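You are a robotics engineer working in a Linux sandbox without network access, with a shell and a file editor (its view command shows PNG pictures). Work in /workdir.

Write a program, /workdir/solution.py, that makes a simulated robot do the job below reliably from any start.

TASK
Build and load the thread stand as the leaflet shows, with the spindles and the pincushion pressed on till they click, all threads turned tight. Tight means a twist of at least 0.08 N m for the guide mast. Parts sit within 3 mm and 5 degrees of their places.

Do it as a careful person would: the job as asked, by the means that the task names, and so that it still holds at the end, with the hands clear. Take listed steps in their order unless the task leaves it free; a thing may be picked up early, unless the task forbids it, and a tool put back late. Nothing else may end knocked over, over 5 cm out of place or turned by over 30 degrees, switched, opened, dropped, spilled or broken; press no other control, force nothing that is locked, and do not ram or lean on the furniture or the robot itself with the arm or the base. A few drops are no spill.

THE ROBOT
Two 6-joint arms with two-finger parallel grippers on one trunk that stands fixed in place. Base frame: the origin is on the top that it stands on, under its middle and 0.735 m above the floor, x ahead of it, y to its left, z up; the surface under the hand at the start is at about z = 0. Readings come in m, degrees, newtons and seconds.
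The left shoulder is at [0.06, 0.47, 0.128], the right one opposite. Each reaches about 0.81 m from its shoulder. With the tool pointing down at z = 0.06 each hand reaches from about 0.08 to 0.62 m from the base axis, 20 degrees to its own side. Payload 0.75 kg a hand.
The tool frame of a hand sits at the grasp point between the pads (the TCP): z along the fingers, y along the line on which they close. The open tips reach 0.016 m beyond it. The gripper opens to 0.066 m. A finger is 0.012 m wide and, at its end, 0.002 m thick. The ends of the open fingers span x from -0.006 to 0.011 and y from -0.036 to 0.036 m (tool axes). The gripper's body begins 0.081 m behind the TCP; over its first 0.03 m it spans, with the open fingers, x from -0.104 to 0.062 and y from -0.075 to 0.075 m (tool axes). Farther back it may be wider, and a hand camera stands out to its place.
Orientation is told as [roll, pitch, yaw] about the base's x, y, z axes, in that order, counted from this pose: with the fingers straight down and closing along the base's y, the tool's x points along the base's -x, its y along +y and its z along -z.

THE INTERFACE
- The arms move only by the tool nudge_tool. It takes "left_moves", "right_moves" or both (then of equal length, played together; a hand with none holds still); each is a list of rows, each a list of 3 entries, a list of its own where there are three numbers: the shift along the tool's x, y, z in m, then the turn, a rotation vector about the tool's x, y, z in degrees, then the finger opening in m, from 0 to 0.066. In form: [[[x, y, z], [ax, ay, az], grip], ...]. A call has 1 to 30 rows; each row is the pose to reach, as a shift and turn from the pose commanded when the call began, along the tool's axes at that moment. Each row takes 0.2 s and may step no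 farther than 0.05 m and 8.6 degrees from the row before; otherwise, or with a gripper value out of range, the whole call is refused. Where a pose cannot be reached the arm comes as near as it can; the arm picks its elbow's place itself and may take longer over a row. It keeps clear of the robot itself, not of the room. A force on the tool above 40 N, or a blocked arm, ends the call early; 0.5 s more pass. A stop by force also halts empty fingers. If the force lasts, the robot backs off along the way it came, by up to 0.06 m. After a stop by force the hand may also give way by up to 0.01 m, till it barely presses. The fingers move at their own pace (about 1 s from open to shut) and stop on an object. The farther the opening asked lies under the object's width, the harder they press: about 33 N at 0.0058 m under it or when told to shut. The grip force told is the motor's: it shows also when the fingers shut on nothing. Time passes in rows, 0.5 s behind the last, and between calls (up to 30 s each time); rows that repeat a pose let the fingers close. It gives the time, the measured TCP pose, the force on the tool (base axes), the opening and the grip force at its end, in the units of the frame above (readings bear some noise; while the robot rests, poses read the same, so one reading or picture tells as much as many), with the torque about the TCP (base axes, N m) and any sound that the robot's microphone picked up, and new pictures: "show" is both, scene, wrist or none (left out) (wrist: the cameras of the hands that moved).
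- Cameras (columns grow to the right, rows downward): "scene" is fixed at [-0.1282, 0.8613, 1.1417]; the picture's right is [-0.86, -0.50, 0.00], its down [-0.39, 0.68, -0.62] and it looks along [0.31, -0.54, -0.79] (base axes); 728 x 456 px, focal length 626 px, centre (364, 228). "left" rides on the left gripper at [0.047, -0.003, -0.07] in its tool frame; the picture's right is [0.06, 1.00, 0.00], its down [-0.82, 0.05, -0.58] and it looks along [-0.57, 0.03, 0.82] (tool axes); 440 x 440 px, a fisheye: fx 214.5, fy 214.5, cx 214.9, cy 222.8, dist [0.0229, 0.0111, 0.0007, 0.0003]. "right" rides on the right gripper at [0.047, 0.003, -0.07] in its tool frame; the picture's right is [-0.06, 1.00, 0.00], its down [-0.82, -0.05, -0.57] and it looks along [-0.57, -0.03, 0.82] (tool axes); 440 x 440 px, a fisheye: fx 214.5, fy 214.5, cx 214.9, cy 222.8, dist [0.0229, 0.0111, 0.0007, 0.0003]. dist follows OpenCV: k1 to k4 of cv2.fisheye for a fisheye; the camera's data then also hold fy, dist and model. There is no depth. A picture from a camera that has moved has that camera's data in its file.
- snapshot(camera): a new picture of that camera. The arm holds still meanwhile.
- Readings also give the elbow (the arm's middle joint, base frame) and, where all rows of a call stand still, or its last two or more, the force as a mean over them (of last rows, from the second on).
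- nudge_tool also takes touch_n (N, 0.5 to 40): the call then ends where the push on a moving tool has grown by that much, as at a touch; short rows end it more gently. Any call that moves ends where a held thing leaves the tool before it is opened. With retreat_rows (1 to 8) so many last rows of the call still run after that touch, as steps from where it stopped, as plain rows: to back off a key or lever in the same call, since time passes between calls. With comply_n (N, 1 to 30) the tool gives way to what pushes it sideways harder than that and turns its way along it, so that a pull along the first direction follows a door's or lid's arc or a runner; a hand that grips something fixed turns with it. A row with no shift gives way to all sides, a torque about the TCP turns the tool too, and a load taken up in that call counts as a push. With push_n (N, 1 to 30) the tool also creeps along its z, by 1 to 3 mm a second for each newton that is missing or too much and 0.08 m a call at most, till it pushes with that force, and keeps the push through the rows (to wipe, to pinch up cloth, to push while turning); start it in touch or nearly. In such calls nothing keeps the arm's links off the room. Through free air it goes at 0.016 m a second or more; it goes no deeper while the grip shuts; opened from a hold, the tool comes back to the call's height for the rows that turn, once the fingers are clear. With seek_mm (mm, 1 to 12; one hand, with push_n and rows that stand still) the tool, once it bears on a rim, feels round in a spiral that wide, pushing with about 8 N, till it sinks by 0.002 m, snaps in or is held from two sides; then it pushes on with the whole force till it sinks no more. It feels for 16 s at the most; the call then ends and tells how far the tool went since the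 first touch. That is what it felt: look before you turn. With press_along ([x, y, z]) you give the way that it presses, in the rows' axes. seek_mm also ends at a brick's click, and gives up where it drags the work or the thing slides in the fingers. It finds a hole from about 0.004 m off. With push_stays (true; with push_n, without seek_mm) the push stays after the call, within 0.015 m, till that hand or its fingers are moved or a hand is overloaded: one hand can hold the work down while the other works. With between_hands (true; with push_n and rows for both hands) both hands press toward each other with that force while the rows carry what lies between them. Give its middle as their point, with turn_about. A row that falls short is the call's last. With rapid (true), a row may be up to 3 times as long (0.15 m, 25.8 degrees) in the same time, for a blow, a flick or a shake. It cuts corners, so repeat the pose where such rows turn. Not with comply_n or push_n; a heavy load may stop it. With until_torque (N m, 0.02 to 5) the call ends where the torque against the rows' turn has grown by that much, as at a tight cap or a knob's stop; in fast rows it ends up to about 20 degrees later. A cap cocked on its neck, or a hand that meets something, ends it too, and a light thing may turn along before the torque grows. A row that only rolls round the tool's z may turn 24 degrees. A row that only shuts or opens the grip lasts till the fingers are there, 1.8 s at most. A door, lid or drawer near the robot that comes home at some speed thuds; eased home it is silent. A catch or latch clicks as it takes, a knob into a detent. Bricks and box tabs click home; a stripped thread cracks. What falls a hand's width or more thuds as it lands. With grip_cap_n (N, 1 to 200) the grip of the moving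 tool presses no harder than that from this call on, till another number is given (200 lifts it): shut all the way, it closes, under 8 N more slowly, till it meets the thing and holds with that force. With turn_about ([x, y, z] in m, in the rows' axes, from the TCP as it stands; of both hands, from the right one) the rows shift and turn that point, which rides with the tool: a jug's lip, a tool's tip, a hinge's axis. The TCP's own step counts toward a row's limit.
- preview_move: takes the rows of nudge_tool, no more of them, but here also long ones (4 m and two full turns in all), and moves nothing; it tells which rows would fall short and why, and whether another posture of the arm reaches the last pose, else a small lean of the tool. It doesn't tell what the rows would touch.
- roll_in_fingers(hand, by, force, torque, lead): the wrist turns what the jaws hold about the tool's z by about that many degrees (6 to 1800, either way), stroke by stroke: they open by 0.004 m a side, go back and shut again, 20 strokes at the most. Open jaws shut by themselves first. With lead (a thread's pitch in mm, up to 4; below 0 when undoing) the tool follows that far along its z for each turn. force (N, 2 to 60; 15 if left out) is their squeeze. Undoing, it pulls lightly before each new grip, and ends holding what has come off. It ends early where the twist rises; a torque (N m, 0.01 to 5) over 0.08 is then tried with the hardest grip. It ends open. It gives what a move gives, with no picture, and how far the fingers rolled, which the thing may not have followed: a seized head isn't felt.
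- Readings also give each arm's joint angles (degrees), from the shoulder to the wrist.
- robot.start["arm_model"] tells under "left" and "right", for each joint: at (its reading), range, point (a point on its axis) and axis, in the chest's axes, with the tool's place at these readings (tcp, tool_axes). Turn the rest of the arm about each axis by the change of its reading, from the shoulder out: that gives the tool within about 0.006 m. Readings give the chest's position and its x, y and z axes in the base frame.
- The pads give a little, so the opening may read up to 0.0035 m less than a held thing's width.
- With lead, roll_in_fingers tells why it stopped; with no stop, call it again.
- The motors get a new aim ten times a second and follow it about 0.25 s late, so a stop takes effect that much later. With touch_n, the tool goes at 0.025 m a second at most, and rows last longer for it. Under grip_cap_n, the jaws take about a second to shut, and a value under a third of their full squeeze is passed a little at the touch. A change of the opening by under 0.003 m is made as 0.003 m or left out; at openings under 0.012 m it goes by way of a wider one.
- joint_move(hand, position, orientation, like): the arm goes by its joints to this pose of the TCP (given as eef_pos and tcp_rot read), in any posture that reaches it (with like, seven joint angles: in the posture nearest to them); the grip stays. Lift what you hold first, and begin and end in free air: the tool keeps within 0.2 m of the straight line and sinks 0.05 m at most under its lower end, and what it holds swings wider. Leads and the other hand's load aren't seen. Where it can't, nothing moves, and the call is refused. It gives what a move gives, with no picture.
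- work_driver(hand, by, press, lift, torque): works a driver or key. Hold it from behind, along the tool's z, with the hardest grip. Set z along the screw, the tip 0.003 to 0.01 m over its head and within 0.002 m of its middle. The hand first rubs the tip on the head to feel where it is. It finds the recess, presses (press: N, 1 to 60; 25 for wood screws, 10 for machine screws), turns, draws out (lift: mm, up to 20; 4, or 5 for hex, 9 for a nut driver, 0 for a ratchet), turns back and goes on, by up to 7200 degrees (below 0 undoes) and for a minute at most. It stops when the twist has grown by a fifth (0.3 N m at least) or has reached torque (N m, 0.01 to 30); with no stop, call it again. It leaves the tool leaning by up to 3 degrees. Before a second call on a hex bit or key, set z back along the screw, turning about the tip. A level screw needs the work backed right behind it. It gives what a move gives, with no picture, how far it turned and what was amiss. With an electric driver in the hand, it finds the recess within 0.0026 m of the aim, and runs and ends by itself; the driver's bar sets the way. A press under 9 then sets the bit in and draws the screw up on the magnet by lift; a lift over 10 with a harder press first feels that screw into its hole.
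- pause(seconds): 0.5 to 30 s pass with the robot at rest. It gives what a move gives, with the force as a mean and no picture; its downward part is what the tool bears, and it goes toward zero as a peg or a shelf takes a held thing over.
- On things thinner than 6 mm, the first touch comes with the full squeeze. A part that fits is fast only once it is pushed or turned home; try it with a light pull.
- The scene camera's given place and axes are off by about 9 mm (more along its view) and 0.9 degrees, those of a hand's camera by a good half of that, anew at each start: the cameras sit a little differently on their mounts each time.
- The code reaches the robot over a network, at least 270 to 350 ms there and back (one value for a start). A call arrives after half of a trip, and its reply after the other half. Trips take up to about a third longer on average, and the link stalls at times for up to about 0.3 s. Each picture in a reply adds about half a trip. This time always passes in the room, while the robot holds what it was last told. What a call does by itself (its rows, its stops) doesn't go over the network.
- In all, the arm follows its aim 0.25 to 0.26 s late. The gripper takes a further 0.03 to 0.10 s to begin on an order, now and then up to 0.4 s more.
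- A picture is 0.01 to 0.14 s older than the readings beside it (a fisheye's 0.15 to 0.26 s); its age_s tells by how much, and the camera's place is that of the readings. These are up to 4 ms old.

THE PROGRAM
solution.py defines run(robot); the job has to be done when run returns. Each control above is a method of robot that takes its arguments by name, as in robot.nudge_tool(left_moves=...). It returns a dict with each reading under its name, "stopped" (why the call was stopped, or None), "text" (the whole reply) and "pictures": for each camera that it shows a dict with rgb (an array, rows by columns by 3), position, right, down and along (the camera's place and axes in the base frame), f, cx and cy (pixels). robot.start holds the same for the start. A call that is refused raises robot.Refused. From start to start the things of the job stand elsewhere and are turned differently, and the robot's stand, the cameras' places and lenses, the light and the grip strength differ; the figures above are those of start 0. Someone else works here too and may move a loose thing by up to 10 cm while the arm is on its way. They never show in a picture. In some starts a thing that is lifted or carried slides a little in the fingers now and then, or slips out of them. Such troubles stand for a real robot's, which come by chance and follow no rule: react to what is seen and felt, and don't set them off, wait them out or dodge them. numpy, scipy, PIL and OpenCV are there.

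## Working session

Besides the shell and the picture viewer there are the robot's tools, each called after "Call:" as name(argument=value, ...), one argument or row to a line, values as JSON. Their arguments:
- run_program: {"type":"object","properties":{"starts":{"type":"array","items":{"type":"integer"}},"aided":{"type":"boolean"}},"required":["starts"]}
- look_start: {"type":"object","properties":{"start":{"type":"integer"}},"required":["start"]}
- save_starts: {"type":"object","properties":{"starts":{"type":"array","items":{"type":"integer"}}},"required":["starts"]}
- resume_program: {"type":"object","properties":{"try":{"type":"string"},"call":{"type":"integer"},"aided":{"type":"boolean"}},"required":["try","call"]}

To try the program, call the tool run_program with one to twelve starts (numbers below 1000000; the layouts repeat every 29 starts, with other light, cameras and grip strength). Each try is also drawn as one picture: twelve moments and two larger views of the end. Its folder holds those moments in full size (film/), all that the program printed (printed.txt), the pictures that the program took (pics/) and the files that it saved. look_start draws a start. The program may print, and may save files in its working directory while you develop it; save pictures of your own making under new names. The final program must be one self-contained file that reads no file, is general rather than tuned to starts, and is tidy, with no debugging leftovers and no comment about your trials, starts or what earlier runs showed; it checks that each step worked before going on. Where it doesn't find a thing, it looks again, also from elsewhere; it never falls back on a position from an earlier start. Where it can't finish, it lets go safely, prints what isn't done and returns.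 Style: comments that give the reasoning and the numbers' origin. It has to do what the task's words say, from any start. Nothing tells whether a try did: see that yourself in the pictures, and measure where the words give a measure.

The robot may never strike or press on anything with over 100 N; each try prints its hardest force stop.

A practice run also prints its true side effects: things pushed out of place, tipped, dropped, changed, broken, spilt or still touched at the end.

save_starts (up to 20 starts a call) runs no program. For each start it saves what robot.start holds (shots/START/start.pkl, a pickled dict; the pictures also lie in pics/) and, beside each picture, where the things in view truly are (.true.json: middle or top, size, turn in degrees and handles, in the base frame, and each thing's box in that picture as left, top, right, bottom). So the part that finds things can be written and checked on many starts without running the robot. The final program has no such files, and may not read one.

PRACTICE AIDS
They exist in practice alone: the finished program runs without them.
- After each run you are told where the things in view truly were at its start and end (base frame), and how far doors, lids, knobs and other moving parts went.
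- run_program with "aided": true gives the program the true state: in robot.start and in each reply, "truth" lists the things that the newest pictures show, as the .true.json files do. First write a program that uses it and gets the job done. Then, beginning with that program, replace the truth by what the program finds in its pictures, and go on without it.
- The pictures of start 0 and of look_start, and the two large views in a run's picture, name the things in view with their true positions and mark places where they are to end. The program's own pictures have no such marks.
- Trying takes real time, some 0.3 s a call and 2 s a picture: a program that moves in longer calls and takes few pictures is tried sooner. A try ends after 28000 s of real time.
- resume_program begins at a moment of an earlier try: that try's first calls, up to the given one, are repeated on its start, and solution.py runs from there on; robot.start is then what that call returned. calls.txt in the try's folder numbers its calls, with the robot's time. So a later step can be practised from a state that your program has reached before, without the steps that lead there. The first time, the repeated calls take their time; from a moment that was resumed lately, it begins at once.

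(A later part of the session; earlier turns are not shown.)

Call:
run_program(
  starts=[9,10,12,14,15,17,18,19,20,21,24,25],
  aided=true,
)

```text
start 9: the program ran to its end; ended at 2251 s after 1380 calls; force stops 0; side effects: none; picture: runs/032_start9/film.png
truly, at the start (base frame, m): thread stand base middle [0.38, -0.05, 0.024], turned -90.0 degrees; cone holder middle [0.335, 0.299, 0.024], turned -179.0 degrees; quilting thread cone middle [0.477, -0.28, 0.042], turned -47.0 degrees; large metal bobbin middle [0.324, -0.434, 0.015], turned 25.0 degrees; cone holder middle [0.51, 0.391, 0.021], turned -29.0 degrees; quilting thread cone middle [0.523, -0.192, 0.042], turned 11.0 degrees; large metal bobbin middle [0.316, -0.352, 0.015], turned -109.0 degrees; cone holder middle [0.438, 0.395, 0.02], turned -143.0 degrees; quilting thread cone middle [0.534, -0.508, 0.037], turned 146.0 degrees; large metal bobbin middle [0.375, -0.31, 0.015], turned -111.0 degrees; thread guide bar middle [0.188, 0.212, 0.011], turned -64.0 degrees; steel spindle middle [0.47, 0.275, 0.058], turned 90.0 degrees; steel spindle middle [0.47, 0.23, 0.058], turned 90.0 degrees; steel spindle middle [0.47, 0.185, 0.058], turned 90.0 degrees; guide mast middle [0.47, 0.32, 0.088], turned 90.0 degrees; guide mast middle [0.47, 0.14, 0.088], turned 90.0 degrees
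truly, at the end (base frame, m): thread stand base middle [0.262, 0.163, 0.024], turned -90.0 degrees; quilting thread cone middle [0.263, 0.23, 0.06], turned -108.0 degrees; large metal bobbin middle [0.217, 0.231, 0.029], turned 176.0 degrees; quilting thread cone middle [0.263, 0.162, 0.06], turned 81.0 degrees; large metal bobbin middle [0.217, 0.163, 0.029], turned 22.0 degrees; quilting thread cone middle [0.263, 0.096, 0.06], turned 41.0 degrees; large metal bobbin middle [0.217, 0.095, 0.029], turned -44.0 degrees; thread guide bar middle [0.309, 0.162, 0.163], turned -90.0 degrees; steel spindle middle [0.262, 0.231, 0.058], turned 68.0 degrees; steel spindle middle [0.262, 0.163, 0.058], turned 127.0 degrees; guide mast middle [0.31, 0.273, 0.098], turned 69.0 degrees; guide mast middle [0.309, 0.053, 0.098], turned 91.0 degrees; red pincushion middle [0.219, 0.053, 0.037], turned 34.0 degrees; drilled parts block middle [0.464, 0.233, 0.02], turned -90.0 degrees; thread project board middle [0.38, -0.05, 0.005], turned -90.0 degrees
pink cone: the pink cone is no longer where it was
pink cone: the pink cone sticks on its way down
DONE
calls 1380 cpu 204 t 2250.7

start 10: the program ran to its end; ended at 1838 s after 1093 calls; force stops 0; side effects: none; picture: runs/032_start10/film.png
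truly, at the start (base frame, m): thread stand base middle [0.38, 0.05, 0.024], turned -90.0 degrees; cone holder middle [0.332, 0.347, 0.024], turned 109.0 degrees; quilting thread cone middle [0.538, -0.367, 0.042], turned -4.0 degrees; large metal bobbin middle [0.311, -0.337, 0.015], turned -46.0 degrees; cone holder middle [0.345, 0.256, 0.024], turned 52.0 degrees; quilting thread cone middle [0.503, 0.049, 0.042], turned -158.0 degrees; large metal bobbin middle [0.377, -0.372, 0.015], turned -33.0 degrees; cone holder middle [0.372, 0.459, 0.024], turned -132.0 degrees; quilting thread cone middle [0.57, -0.199, 0.038], turned -3.0 degrees; large metal bobbin middle [0.316, -0.128, 0.015], turned -45.0 degrees; thread guide bar middle [0.255, 0.154, 0.014], turned 78.0 degrees; steel spindle middle [0.47, 0.375, 0.058], turned 90.0 degrees; steel spindle middle [0.47, 0.33, 0.058], turned 90.0 degrees; steel spindle middle [0.47, 0.285, 0.058], turned 90.0 degrees; guide mast middle [0.47, 0.42, 0.088], turned 90.0 degrees; guide mast middle [0.47, 0.24, 0.088], turned 90.0 degrees
truly, at the end (base frame, m): thread stand base middle [0.299, 0.144, 0.024], turned -30.0 degrees; quilting thread cone middle [0.239, 0.177, 0.06], turned 146.0 degrees; large metal bobbin middle [0.217, 0.138, 0.029], turned -118.0 degrees; quilting thread cone middle [0.299, 0.142, 0.06], turned -145.0 degrees; large metal bobbin middle [0.275, 0.103, 0.029], turned 78.0 degrees; quilting thread cone middle [0.359, 0.111, 0.06], turned 48.0 degrees; large metal bobbin middle [0.335, 0.07, 0.029], turned 132.0 degrees; thread guide bar middle [0.322, 0.184, 0.163], turned 150.0 degrees; steel spindle middle [0.299, 0.144, 0.058], turned 111.0 degrees; steel spindle middle [0.24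, 0.178, 0.058], turned 120.0 degrees; guide mast middle [0.227, 0.239, 0.098], turned 52.0 degrees; guide mast middle [0.418, 0.13, 0.098], turned 81.0 degrees; red pincushion middle [0.373, 0.052, 0.037], turned -109.0 degrees; drilled parts block middle [0.467, 0.331, 0.02], turned -90.0 degrees; thread project board middle [0.38, 0.05, 0.005], turned -90.0 degrees
DONE
calls 1093 cpu 172 t 1837.4

start 12: the program ran to its end; ended at 1999 s after 1210 calls; force stops 0; side effects: none; picture: runs/032_start12/film.png
truly, at the start (base frame, m): thread stand base middle [0.379, -0.02, 0.024], turned -177.0 degrees; cone holder middle [0.38, 0.415, 0.024], turned 63.0 degrees; quilting thread cone middle [0.457, -0.409, 0.033], turned 155.0 degrees; large metal bobbin middle [0.311, -0.353, 0.015], turned -14.0 degrees; cone holder middle [0.368, 0.151, 0.024], turned 93.0 degrees; quilting thread cone middle [0.476, -0.149, 0.042], turned 1.0 degrees; large metal bobbin middle [0.361, -0.254, 0.015], turned -158.0 degrees; cone holder middle [0.454, 0.493, 0.02], turned 44.0 degrees; quilting thread cone middle [0.541, -0.23, 0.042], turned -91.0 degrees; large metal bobbin middle [0.359, -0.34, 0.015], turned 66.0 degrees; thread guide bar middle [0.186, 0.271, 0.012], turned -32.0 degrees; steel spindle middle [0.47, 0.375, 0.058], turned 90.0 degrees; steel spindle middle [0.47, 0.33, 0.058], turned 90.0 degrees; steel spindle middle [0.47, 0.285, 0.058], turned 90.0 degrees; guide mast middle [0.47, 0.42, 0.088], turned 90.0 degrees; guide mast middle [0.47, 0.24, 0.088], turned 90.0 degrees
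truly, at the end (base frame, m): thread stand base middle [0.287, 0.179, 0.024], turned -105.0 degrees; quilting thread cone middle [0.305, 0.243, 0.06], turned -71.0 degrees; large metal bobbin middle [0.261, 0.257, 0.029], turned 133.0 degrees; quilting thread cone middle [0.286, 0.178, 0.06], turned 67.0 degrees; large metal bobbin middle [0.242, 0.19, 0.029], turned -49.0 degrees; quilting thread cone middle [0.267, 0.112, 0.06], turned -150.0 degrees; large metal bobbin middle [0.224, 0.125, 0.029], turned 131.0 degrees; thread guide bar middle [0.332, 0.166, 0.163], turned -105.0 degrees; steel spindle middle [0.287, 0.179, 0.058], turned 109.0 degrees; steel spindle middle [0.305, 0.244, 0.058], turned 46.0 degrees; guide mast middle [0.361, 0.272, 0.098], turned 65.0 degrees; guide mast middle [0.303, 0.06, 0.098], turned 75.0 degrees; red pincushion middle [0.216, 0.084, 0.037], turned 123.0 degrees; drilled parts block middle [0.467, 0.331, 0.02], turned -90.0 degrees; thread project board middle [0.38, 0.05, 0.005], turned -90.0 degrees; leaflet middle [0.682, 0.12, 0.133], turned -90.0 degrees
DONE
calls 1210 cpu 216 t 1998.7

start 14: the program ran to its end; ended at 2154 s after 1275 calls; force stops 0; side effects: none; picture: runs/032_start14/film.png
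truly, at the start (base frame, m): thread stand base middle [0.425, -0.019, 0.024], turned -178.0 degrees; cone holder middle [0.355, 0.092, 0.024], turned 92.0 degrees; quilting thread cone middle [0.421, -0.407, 0.038], turned -10.0 degrees; large metal bobbin middle [0.31, -0.167, 0.015], turned -40.0 degrees; cone holder middle [0.346, 0.189, 0.024], turned -115.0 degrees; quilting thread cone middle [0.446, -0.145, 0.042], turned 11.0 degrees; large metal bobbin middle [0.334, -0.254, 0.015], turned 8.0 degrees; cone holder middle [0.389, 0.467, 0.024], turned 151.0 degrees; quilting thread cone middle [0.573, -0.272, 0.033], turned 115.0 degrees; large metal bobbin middle [0.321, -0.327, 0.015], turned -169.0 degrees; thread guide bar middle [0.184, 0.158, 0.012], turned 156.0 degrees; steel spindle middle [0.465, 0.368, 0.058], turned 90.0 degrees; steel spindle middle [0.465, 0.323, 0.058], turned 90.0 degrees; steel spindle middle [0.466, 0.278, 0.058], turned 90.0 degrees; guide mast middle [0.465, 0.413, 0.088], turned 90.0 degrees; guide mast middle [0.466, 0.233, 0.088], turned 90.0 degrees
truly, at the end (base frame, m): thread stand base middle [0.285, 0.178, 0.024], turned -104.0 degrees; quilting thread cone middle [0.302, 0.245, 0.06], turned 34.0 degrees; large metal bobbin middle [0.256, 0.256, 0.029], turned 44.0 degrees; quilting thread cone middle [0.285, 0.177, 0.06], turned 83.0 degrees; large metal bobbin middle [0.24, 0.189, 0.029], turned 91.0 degrees; quilting thread cone middle [0.268, 0.112, 0.06], turned 69.0 degrees; large metal bobbin middle [0.224, 0.123, 0.029], turned -124.0 degrees; thread guide bar middle [0.331, 0.167, 0.163], turned 76.0 degrees; steel spindle middle [0.285, 0.178, 0.058], turned 108.0 degrees; steel spindle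 middle [0.301, 0.245, 0.058], turned 47.0 degrees; guide mast middle [0.357, 0.274, 0.098], turned 67.0 degrees; guide mast middle [0.304, 0.06, 0.098], turned 63.0 degrees; red pincushion middle [0.217, 0.082, 0.037], turned 40.0 degrees; drilled parts block middle [0.461, 0.325, 0.02], turned -90.0 degrees; thread project board middle [0.377, 0.043, 0.005], turned -90.0 degrees; leaflet middle [0.678, 0.146, 0.133], turned -88.0 degrees
spindle: the spindle isn't fast
DONE
calls 1275 cpu 217 t 2153.9

start 15: the program ran to its end; ended at 2457 s after 1531 calls; force stops 0; side effects: none; picture: runs/032_start15/film.png
truly, at the start (base frame, m): thread stand base middle [0.38, 0.05, 0.024], turned -90.0 degrees; cone holder middle [0.547, 0.297, 0.024], turned 147.0 degrees; quilting thread cone middle [0.443, -0.353, 0.042], turned 112.0 degrees; large metal bobbin middle [0.321, -0.36, 0.015], turned -149.0 degrees; cone holder middle [0.375, 0.33, 0.024], turned 90.0 degrees; quilting thread cone middle [0.52, 0.025, 0.042], turned -33.0 degrees; large metal bobbin middle [0.314, -0.201, 0.015], turned -44.0 degrees; cone holder middle [0.388, 0.493, 0.02], turned 29.0 degrees; quilting thread cone middle [0.453, -0.207, 0.042], turned -97.0 degrees; large metal bobbin middle [0.342, -0.115, 0.015], turned -82.0 degrees; thread guide bar middle [0.147, 0.117, 0.005], turned 81.0 degrees; steel spindle middle [0.47, 0.375, 0.058], turned 90.0 degrees; steel spindle middle [0.47, 0.33, 0.058], turned 90.0 degrees; steel spindle middle [0.47, 0.285, 0.058], turned 90.0 degrees; guide mast middle [0.47, 0.42, 0.088], turned 90.0 degrees; guide mast middle [0.47, 0.24, 0.088], turned 90.0 degrees
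truly, at the end (base frame, m): thread stand base middle [0.273, 0.175, 0.024], turned -89.0 degrees; quilting thread cone middle [0.273, 0.243, 0.06], turned -124.0 degrees; large metal bobbin middle [0.226, 0.242, 0.029], turned -31.0 degrees; quilting thread cone middle [0.273, 0.176, 0.06], turned 23.0 degrees; large metal bobbin middle [0.226, 0.174, 0.029], turned 69.0 degrees; quilting thread cone middle [0.274, 0.107, 0.06], turned -176.0 degrees; large metal bobbin middle [0.228, 0.106, 0.029], turned -17.0 degrees; thread guide bar middle [0.32, 0.176, 0.163], turned 91.0 degrees; steel spindle middle [0.273, 0.175, 0.058], turned 123.0 degrees; steel spindle middle [0.272, 0.243, 0.058], turned 63.0 degrees; guide mast middle [0.318, 0.285, 0.098], turned 72.0 degrees; guide mast middle [0.321, 0.065, 0.098], turned 51.0 degrees; red pincushion middle [0.231, 0.064, 0.037], turned 160.0 degrees; drilled parts block middle [0.467, 0.331, 0.02], turned -90.0 degrees; thread project board middle [0.38, 0.05, 0.005], turned -90.0 degrees
pincushion: the pincushion is no longer where it was
pincushion: the pincushion doesn't go on
pincushion: the pincushion doesn't go on
beige cone: the beige cone slipped out of the left hand
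DONE
calls 1531 cpu 214 t 2457.0

start 17: the program ran to its end; ended at 2227 s after 1428 calls; force stops 0; side effects: none; picture: runs/032_start17/film.png
truly, at the start (base frame, m): thread stand base middle [0.444, 0.068, 0.024], turned -85.0 degrees; cone holder middle [0.438, 0.482, 0.024], turned -9.0 degrees; quilting thread cone middle [0.535, -0.291, 0.042], turned -153.0 degrees; large metal bobbin middle [0.356, -0.128, 0.015], turned 178.0 degrees; cone holder middle [0.382, 0.473, 0.024], turned 169.0 degrees; quilting thread cone middle [0.421, -0.152, 0.042], turned 170.0 degrees; large metal bobbin middle [0.319, -0.073, 0.015], turned -59.0 degrees; cone holder middle [0.472, 0.547, 0.015], turned 0.0 degrees; quilting thread cone middle [0.404, -0.446, 0.033], turned 126.0 degrees; large metal bobbin middle [0.377, -0.364, 0.015], turned -139.0 degrees; thread guide bar middle [0.296, 0.414, 0.014], turned -74.0 degrees; steel spindle middle [0.476, 0.378, 0.058], turned 90.0 degrees; steel spindle middle [0.476, 0.333, 0.058], turned 90.0 degrees; steel spindle middle [0.476, 0.288, 0.058], turned 90.0 degrees; guide mast middle [0.476, 0.423, 0.088], turned 90.0 degrees; guide mast middle [0.476, 0.243, 0.088], turned 90.0 degrees
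truly, at the end (base frame, m): thread stand base middle [0.297, 0.142, 0.024], turned -29.0 degrees; quilting thread cone middle [0.237, 0.174, 0.06], turned -174.0 degrees; large metal bobbin middle [0.214, 0.135, 0.029], turned 158.0 degrees; quilting thread cone middle [0.296, 0.141, 0.06], turned -87.0 degrees; large metal bobbin middle [0.274, 0.102, 0.029], turned 53.0 degrees; quilting thread cone middle [0.356, 0.107, 0.06], turned 27.0 degrees; large metal bobbin middle [0.334, 0.068, 0.029], turned 43.0 degrees; thread guide bar middle [0.32, 0.182, 0.163], turned -29.0 degrees; steel spindle middle [0.297, 0.142, 0.058], turned 102.0 degrees; steel spindle middle [0.237, 0.175, 0.058], turned 121.0 degrees; guide mast middle [0.224, 0.237, 0.098], turned 46.0 degrees; guide mast middle [0.415, 0.129, 0.098], turned 81.0 degrees; red pincushion middle [0.371, 0.05, 0.037], turned -131.0 degrees; drilled parts block middle [0.473, 0.333, 0.02], turned -91.0 degrees; thread project board middle [0.385, 0.053, 0.005], turned -90.0 degrees
spindle: the spindle doesn't go on
spindle: the spindle doesn't go on
DONE
calls 1428 cpu 188 t 2226.8

start 18: the program ran to its end; ended at 2057 s after 1234 calls; force stops 0; side effects: none; picture: runs/032_start18/film.png
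truly, at the start (base frame, m): thread stand base middle [0.38, 0.05, 0.024], turned -90.0 degrees; cone holder middle [0.402, 0.455, 0.024], turned -87.0 degrees; quilting thread cone middle [0.395, -0.396, 0.039], turned 86.0 degrees; large metal bobbin middle [0.38, -0.194, 0.015], turned -130.0 degrees; cone holder middle [0.349, 0.479, 0.024], turned 105.0 degrees; quilting thread cone middle [0.512, 0.087, 0.042], turned -56.0 degrees; large metal bobbin middle [0.379, -0.304, 0.015], turned 120.0 degrees; cone holder middle [0.329, 0.385, 0.024], turned 14.0 degrees; quilting thread cone middle [0.545, -0.324, 0.042], turned 157.0 degrees; large metal bobbin middle [0.335, -0.253, 0.015], turned -21.0 degrees; thread guide bar middle [0.258, 0.343, 0.014], turned -79.0 degrees; steel spindle middle [0.47, 0.375, 0.058], turned 90.0 degrees; steel spindle middle [0.47, 0.33, 0.058], turned 90.0 degrees; steel spindle middle [0.47, 0.285, 0.058], turned 90.0 degrees; guide mast middle [0.47, 0.42, 0.088], turned 90.0 degrees; guide mast middle [0.47, 0.24, 0.088], turned 90.0 degrees
truly, at the end (base frame, m): thread stand base middle [0.312, 0.195, 0.024], turned -60.0 degrees; quilting thread cone middle [0.279, 0.253, 0.06], turned -63.0 degrees; large metal bobbin middle [0.238, 0.232, 0.029], turned -89.0 degrees; quilting thread cone middle [0.312, 0.194, 0.06], turned -72.0 degrees; large metal bobbin middle [0.272, 0.173, 0.029], turned -99.0 degrees; quilting thread cone middle [0.344, 0.135, 0.06], turned -96.0 degrees; large metal bobbin middle [0.305, 0.114, 0.029], turned 102.0 degrees; thread guide bar middle [0.353, 0.218, 0.163], turned -60.0 degrees; steel spindle middle [0.346, 0.136, 0.058], turned -47.0 degrees; steel spindle middle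 [0.312, 0.195, 0.058], turned 91.0 degrees; steel spindle middle [0.278, 0.254, 0.058], turned 91.0 degrees; guide mast middle [0.298, 0.314, 0.098], turned 71.0 degrees; guide mast middle [0.407, 0.123, 0.098], turned 60.0 degrees; red pincushion middle [0.329, 0.078, 0.037], turned 28.0 degrees; drilled parts block middle [0.468, 0.332, 0.02], turned -90.0 degrees; thread project board middle [0.38, 0.05, 0.005], turned -90.0 degrees
DONE
calls 1234 cpu 173 t 2057.0

start 19: the program ran to its end; ended at 2317 s after 1344 calls; force stops 0; side effects: none; picture: runs/032_start19/film.png
truly, at the start (base frame, m): thread stand base middle [0.388, 0.047, 0.024], turned -177.0 degrees; cone holder middle [0.349, 0.186, 0.024], turned -163.0 degrees; quilting thread cone middle [0.427, -0.352, 0.042], turned 11.0 degrees; large metal bobbin middle [0.344, -0.369, 0.015], turned -152.0 degrees; cone holder middle [0.56, 0.447, 0.021], turned -102.0 degrees; quilting thread cone middle [0.443, -0.127, 0.042], turned 34.0 degrees; large metal bobbin middle [0.334, -0.323, 0.015], turned -81.0 degrees; cone holder middle [0.546, 0.366, 0.024], turned -43.0 degrees; quilting thread cone middle [0.521, -0.342, 0.042], turned 26.0 degrees; large metal bobbin middle [0.367, -0.109, 0.015], turned 27.0 degrees; thread guide bar middle [0.221, 0.305, 0.014], turned -25.0 degrees; steel spindle middle [0.47, 0.375, 0.058], turned 90.0 degrees; steel spindle middle [0.47, 0.33, 0.058], turned 90.0 degrees; steel spindle middle [0.47, 0.285, 0.058], turned 90.0 degrees; guide mast middle [0.47, 0.42, 0.088], turned 90.0 degrees; guide mast middle [0.47, 0.24, 0.088], turned 90.0 degrees
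truly, at the end (base frame, m): thread stand base middle [0.313, 0.161, 0.024], turned 107.0 degrees; quilting thread cone middle [0.333, 0.096, 0.06], turned 127.0 degrees; large metal bobbin middle [0.377, 0.108, 0.029], turned -105.0 degrees; quilting thread cone middle [0.314, 0.162, 0.06], turned 91.0 degrees; large metal bobbin middle [0.357, 0.174, 0.029], turned -16.0 degrees; quilting thread cone middle [0.294, 0.227, 0.06], turned 112.0 degrees; large metal bobbin middle [0.338, 0.24, 0.029], turned -15.0 degrees; thread guide bar middle [0.268, 0.148, 0.163], turned -73.0 degrees; steel spindle middle [0.294, 0.226, 0.058], turned 40.0 degrees; steel spindle middle [0.313, 0.161, 0.058], turned 107.0 degrees; guide mast middle [0.3, 0.042, 0.098], turned 88.0 degrees; guide mast middle [0.237, 0.253, 0.098], turned 76.0 degrees; red pincushion middle [0.323, 0.278, 0.037], turned 16.0 degrees; drilled parts block middle [0.467, 0.331, 0.02], turned -90.0 degrees; thread project board middle [0.38, 0.05, 0.005], turned -90.0 degrees
mast: the cone holder is no longer where it was
DONE
calls 1344 cpu 227 t 2316.7

start 20: the program ran to its end; ended at 3476 s after 952 calls; force stops 0; side effects: none; picture: runs/032_start20/film.png
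truly, at the start (base frame, m): thread stand base middle [0.38, 0.05, 0.024], turned -90.0 degrees; cone holder middle [0.34, 0.469, 0.024], turned 108.0 degrees; quilting thread cone middle [0.422, -0.365, 0.042], turned 53.0 degrees; large metal bobbin middle [0.333, -0.211, 0.015], turned 151.0 degrees; cone holder middle [0.542, 0.44, 0.024], turned 38.0 degrees; quilting thread cone middle [0.509, 0.007, 0.042], turned -49.0 degrees; large metal bobbin middle [0.312, -0.137, 0.015], turned 139.0 degrees; cone holder middle [0.377, 0.29, 0.024], turned 87.0 degrees; quilting thread cone middle [0.531, -0.373, 0.042], turned -29.0 degrees; large metal bobbin middle [0.319, -0.344, 0.015], turned 137.0 degrees; thread guide bar middle [0.238, 0.349, 0.014], turned 111.0 degrees; steel spindle middle [0.47, 0.375, 0.058], turned 90.0 degrees; steel spindle middle [0.47, 0.33, 0.058], turned 90.0 degrees; steel spindle middle [0.47, 0.285, 0.058], turned 90.0 degrees; guide mast middle [0.47, 0.42, 0.088], turned 90.0 degrees; guide mast middle [0.47, 0.24, 0.088], turned 90.0 degrees
truly, at the end (base frame, m): thread stand base middle [0.289, 0.175, 0.024], turned -77.0 degrees; cone holder middle [0.34, 0.469, 0.024], turned 108.0 degrees; quilting thread cone middle [0.422, -0.365, 0.042], turned 53.0 degrees; large metal bobbin middle [0.333, -0.211, 0.015], turned 151.0 degrees; cone holder middle [0.542, 0.44, 0.024], turned 37.0 degrees; quilting thread cone middle [0.509, 0.007, 0.042], turned -49.0 degrees; large metal bobbin middle [0.312, -0.137, 0.015], turned 139.0 degrees; cone holder middle [0.377, 0.29, 0.024], turned 87.0 degrees; quilting thread cone middle [0.531, -0.373, 0.042], turned -29.0 degrees; large metal bobbin middle [0.319, -0.344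, 0.015], turned 137.0 degrees; thread guide bar middle [0.146, 0.181, 0.005], turned 104.0 degrees; steel spindle middle [0.469, 0.375, 0.058], turned 90.0 degrees; steel spindle middle [0.469, 0.33, 0.058], turned 90.0 degrees; steel spindle middle [0.469, 0.285, 0.058], turned 90.0 degrees; guide mast middle [0.31, 0.293, 0.098], turned 67.0 degrees; guide mast middle [0.36, 0.079, 0.098], turned 73.0 degrees
pincushion: the pincushion is no longer where it was
pincushion: no pincushion is found
pincushion: no pincushion is found
pincushion: no pincushion is found
pincushion: no pincushion is found
pincushion: no pincushion is found
pincushion: no pincushion is found
pincushion: no pincushion is found
pincushion: no pincushion is found
pincushion: no pincushion is found
pincushion: no pincushion is found
pincushion: no pincushion is found
GAVE UP no pincushion is found
calls 952 cpu 910 t 3475.6

start 21: the program ran to its end; ended at 2175 s after 1334 calls; force stops 0; side effects: none; picture: runs/032_start21/film.png
truly, at the start (base frame, m): thread stand base middle [0.38, 0.05, 0.024], turned -90.0 degrees; cone holder middle [0.373, 0.424, 0.024], turned -149.0 degrees; quilting thread cone middle [0.566, -0.221, 0.039], turned -150.0 degrees; large metal bobbin middle [0.328, -0.171, 0.015], turned -44.0 degrees; cone holder middle [0.339, 0.356, 0.024], turned -177.0 degrees; quilting thread cone middle [0.499, 0.005, 0.042], turned -175.0 degrees; large metal bobbin middle [0.323, -0.302, 0.015], turned -131.0 degrees; cone holder middle [0.36, 0.274, 0.024], turned 85.0 degrees; quilting thread cone middle [0.488, -0.433, 0.033], turned 91.0 degrees; large metal bobbin middle [0.316, -0.372, 0.015], turned 0.0 degrees; thread guide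 bar middle [0.188, 0.296, 0.012], turned 153.0 degrees; steel spindle middle [0.47, 0.375, 0.058], turned 90.0 degrees; steel spindle middle [0.47, 0.33, 0.058], turned 90.0 degrees; steel spindle middle [0.47, 0.285, 0.058], turned 90.0 degrees; guide mast middle [0.47, 0.42, 0.088], turned 90.0 degrees; guide mast middle [0.47, 0.24, 0.088], turned 90.0 degrees
truly, at the end (base frame, m): thread stand base middle [0.304, 0.175, 0.024], turned -90.0 degrees; cone holder middle [0.304, 0.243, 0.038], turned 115.0 degrees; quilting thread cone middle [0.305, 0.243, 0.06], turned -58.0 degrees; large metal bobbin middle [0.258, 0.244, 0.029], turned 33.0 degrees; quilting thread cone middle [0.305, 0.174, 0.06], turned -116.0 degrees; large metal bobbin middle [0.259, 0.175, 0.029], turned -22.0 degrees; quilting thread cone middle [0.305, 0.108, 0.06], turned -120.0 degrees; large metal bobbin middle [0.259, 0.107, 0.029], turned 72.0 degrees; thread guide bar middle [0.352, 0.176, 0.163], turned 90.0 degrees; steel spindle middle [0.304, 0.107, 0.058], turned -77.0 degrees; steel spindle middle [0.304, 0.175, 0.058], turned 121.0 degrees; steel spindle middle [0.304, 0.243, 0.058], turned 65.0 degrees; guide mast middle [0.351, 0.285, 0.098], turned 91.0 degrees; guide mast middle [0.351, 0.065, 0.098], turned 97.0 degrees; red pincushion middle [0.261, 0.065, 0.037], turned 148.0 degrees; drilled parts block middle [0.467, 0.331, 0.02], turned -90.0 degrees
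mast: the guide bar is no longer where it was
spindle: the spindle doesn't go on
DONE
calls 1334 cpu 206 t 2175.1

start 24: the program ran to its end; ended at 1994 s after 1199 calls; force stops 0; side effects: none; picture: runs/032_start24/film.png
truly, at the start (base frame, m): thread stand base middle [0.38, 0.04, 0.024], turned -90.0 degrees; cone holder middle [0.391, 0.455, 0.024], turned -153.0 degrees; quilting thread cone middle [0.539, -0.346, 0.042], turned 46.0 degrees; large metal bobbin middle [0.347, -0.302, 0.015], turned -154.0 degrees; cone holder middle [0.554, 0.499, 0.015], turned -33.0 degrees; quilting thread cone middle [0.513, -0.038, 0.042], turned 137.0 degrees; large metal bobbin middle [0.348, -0.368, 0.015], turned 128.0 degrees; cone holder middle [0.559, 0.399, 0.021], turned 33.0 degrees; quilting thread cone middle [0.422, -0.182, 0.042], turned -93.0 degrees; large metal bobbin middle [0.35, -0.141, 0.015], turned -88.0 degrees; thread guide bar middle [0.234, 0.273, 0.014], turned -104.0 degrees; steel spindle middle [0.468, 0.366, 0.058], turned 90.0 degrees; steel spindle middle [0.469, 0.321, 0.058], turned 90.0 degrees; steel spindle middle [0.469, 0.276, 0.058], turned 90.0 degrees; guide mast middle [0.468, 0.411, 0.088], turned 90.0 degrees; guide mast middle [0.469, 0.231, 0.088], turned 90.0 degrees
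truly, at the end (base frame, m): thread stand base middle [0.295, 0.174, 0.024], turned -90.0 degrees; quilting thread cone middle [0.296, 0.242, 0.06], turned -155.0 degrees; large metal bobbin middle [0.249, 0.242, 0.029], turned -32.0 degrees; quilting thread cone middle [0.296, 0.175, 0.06], turned -152.0 degrees; large metal bobbin middle [0.25, 0.174, 0.029], turned -86.0 degrees; quilting thread cone middle [0.295, 0.105, 0.06], turned -54.0 degrees; large metal bobbin middle [0.25, 0.106, 0.029], turned -39.0 degrees; thread guide bar middle [0.343, 0.175, 0.163], turned -90.0 degrees; steel spindle middle [0.296, 0.106, 0.058], turned -77.0 degrees; steel spindle middle [0.295, 0.174, 0.058], turned 121.0 degrees; steel spindle middle [0.295, 0.242, 0.058], turned 63.0 degrees; guide mast middle [0.341, 0.285, 0.098], turned 72.0 degrees; guide mast middle [0.343, 0.065, 0.098], turned 70.0 degrees; red pincushion middle [0.253, 0.064, 0.037], turned 122.0 degrees; drilled parts block middle [0.466, 0.323, 0.02], turned -90.0 degrees; thread project board middle [0.38, 0.041, 0.005], turned -90.0 degrees
pink cone: the pink cone is no longer where it was
DONE
calls 1199 cpu 200 t 1994.1

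start 25: the program ran to its end; ended at 2475 s after 1574 calls; force stops 0; side effects: none; picture: runs/032_start25/film.png
truly, at the start (base frame, m): thread stand base middle [0.38, 0.05, 0.024], turned -90.0 degrees; cone holder middle [0.397, 0.397, 0.024], turned 144.0 degrees; quilting thread cone middle [0.582, -0.288, 0.033], turned 110.0 degrees; large metal bobbin middle [0.342, -0.37, 0.015], turned 85.0 degrees; cone holder middle [0.375, 0.33, 0.024], turned 90.0 degrees; quilting thread cone middle [0.502, -0.155, 0.042], turned -152.0 degrees; large metal bobbin middle [0.348, -0.296, 0.015], turned 123.0 degrees; cone holder middle [0.393, 0.495, 0.02], turned -11.0 degrees; quilting thread cone middle [0.469, -0.313, 0.042], turned -98.0 degrees; large metal bobbin middle [0.344, -0.197, 0.015], turned 93.0 degrees; thread guide bar middle [0.229, 0.303, 0.014], turned -147.0 degrees; steel spindle middle [0.47, 0.375, 0.058], turned 90.0 degrees; steel spindle middle [0.47, 0.33, 0.058], turned 90.0 degrees; steel spindle middle [0.47, 0.285, 0.058], turned 90.0 degrees; guide mast middle [0.47, 0.42, 0.088], turned 90.0 degrees; guide mast middle [0.47, 0.24, 0.088], turned 90.0 degrees
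truly, at the end (base frame, m): thread stand base middle [0.261, 0.162, 0.024], turned -85.0 degrees; quilting thread cone middle [0.255, 0.231, 0.06], turned 84.0 degrees; large metal bobbin middle [0.209, 0.226, 0.029], turned -138.0 degrees; quilting thread cone middle [0.26, 0.163, 0.06], turned 152.0 degrees; large metal bobbin middle [0.215, 0.158, 0.029], turned -107.0 degrees; quilting thread cone middle [0.266, 0.093, 0.06], turned 176.0 degrees; large metal bobbin middle [0.221, 0.091, 0.029], turned 159.0 degrees; thread guide bar middle [0.307, 0.167, 0.163], turned 95.0 degrees; steel spindle middle [0.261, 0.162, 0.058], turned 126.0 degrees; steel spindle middle [0.255, 0.23, 0.058], turned 66.0 degrees; guide mast middle [0.298, 0.276, 0.098], turned 66.0 degrees; guide mast middle [0.317, 0.057, 0.098], turned 65.0 degrees; red pincushion middle [0.228, 0.049, 0.037], turned 51.0 degrees; drilled parts block middle [0.465, 0.334, 0.02], turned -91.0 degrees; thread project board middle [0.38, 0.05, 0.005], turned -90.0 degrees
pincushion: the pincushion doesn't go on
pincushion: the base is no longer where it was
spindle: the spindle doesn't go on
DONE
calls 1574 cpu 253 t 2475.0
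```

```bash
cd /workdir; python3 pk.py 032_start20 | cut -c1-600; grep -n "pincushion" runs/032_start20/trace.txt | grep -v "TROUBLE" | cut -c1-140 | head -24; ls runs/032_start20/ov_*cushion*
```

```text
| aside | 51 GuiBarL0 | 107 slid [287.68 174.36] -76.11916723204693 True | 119 MasL0 top7 top3 top6 4 d-5 STOP@182(stopped in row 8 (left hand): the torque grew by the amount asked; the) tw[0.06 0.09 0.11 0.15] | 201 MasL0 top3 top9 5 d-4 STOP@258(stopped in row 7 (left hand): the torque grew by the amount asked; the) tw[0.08 0.13 0.18 0.13] !!273 the pincushion is no longer where it was !!333 no pincushion is found !!395 no pincushion is found !!457 no pincushion is found !!519 no pincushion is found !!581 no pincushion is found !!640 no pincushion is found !!702 no pincushion is found !!762 
76:  # found pincushion [  65.33 -146.28   14.  ] tilt 0 merit 0.66
484:  # fetch pincushion right 0.6/0.0
489:  # sight pincushion [1.71 0.7  0.  ] tilt 0 merit 0.69
493:  # sight pincushion [0. 0. 0.] tilt 0 merit 0.00
501:  # found pincushion [267.9   72.58  37.  ] tilt 0 merit 0.10
505:  # found pincushion [ 215.06 -337.27   25.64] tilt 63 merit 0.13
509:  # found pincushion [298.96 612.16  26.03] tilt 90 merit 0.41
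514:  # found pincushion [260.97  67.12  37.  ] tilt 0 merit 0.07
519:  # found pincushion [260.97  67.12  37.  ] tilt 0 merit 0.07
524:  # found pincushion [260.97  67.12  37.  ] tilt 0 merit 0.07
528:  # found pincushion [269.16  74.47  37.  ] tilt 0 merit 0.05
533:  # found pincushion [269.16  74.47  37.  ] tilt 0 merit 0.05
538:  # found pincushion [581.72 644.67  20.1 ] tilt 105 merit 0.18
543:  # found pincushion [575.84 643.68  19.71] tilt 108 merit 0.17
548:  # found pincushion [575.84 643.68  19.71] tilt 108 merit 0.17
553:  # found pincushion [575.84 643.68  19.71] tilt 108 merit 0.17
559:  # found pincushion [575.84 643.68  19.71] tilt 108 merit 0.17
565:  # found pincushion [575.84 643.68  19.71] tilt 108 merit 0.17
570:  # found pincushion [575.84 643.68  19.71] tilt 108 merit 0.17
576:  # found pincushion [575.84 643.68  19.71] tilt 108 merit 0.17
582:  # found pincushion [267.41  74.34  37.  ] tilt 0 merit 0.04
586:  # found pincushion [584.89 644.01  19.3 ] tilt 100 merit 0.04
590:  # found pincushion [267.41  74.34  37.  ] tilt 0 merit 0.04
596:  # found pincushion [267.41  74.34  37.  ] tilt 0 merit 0.04
runs/032_start20/ov_0271_pincushion.jpg
runs/032_start20/ov_0273_pincushion.jpg
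```

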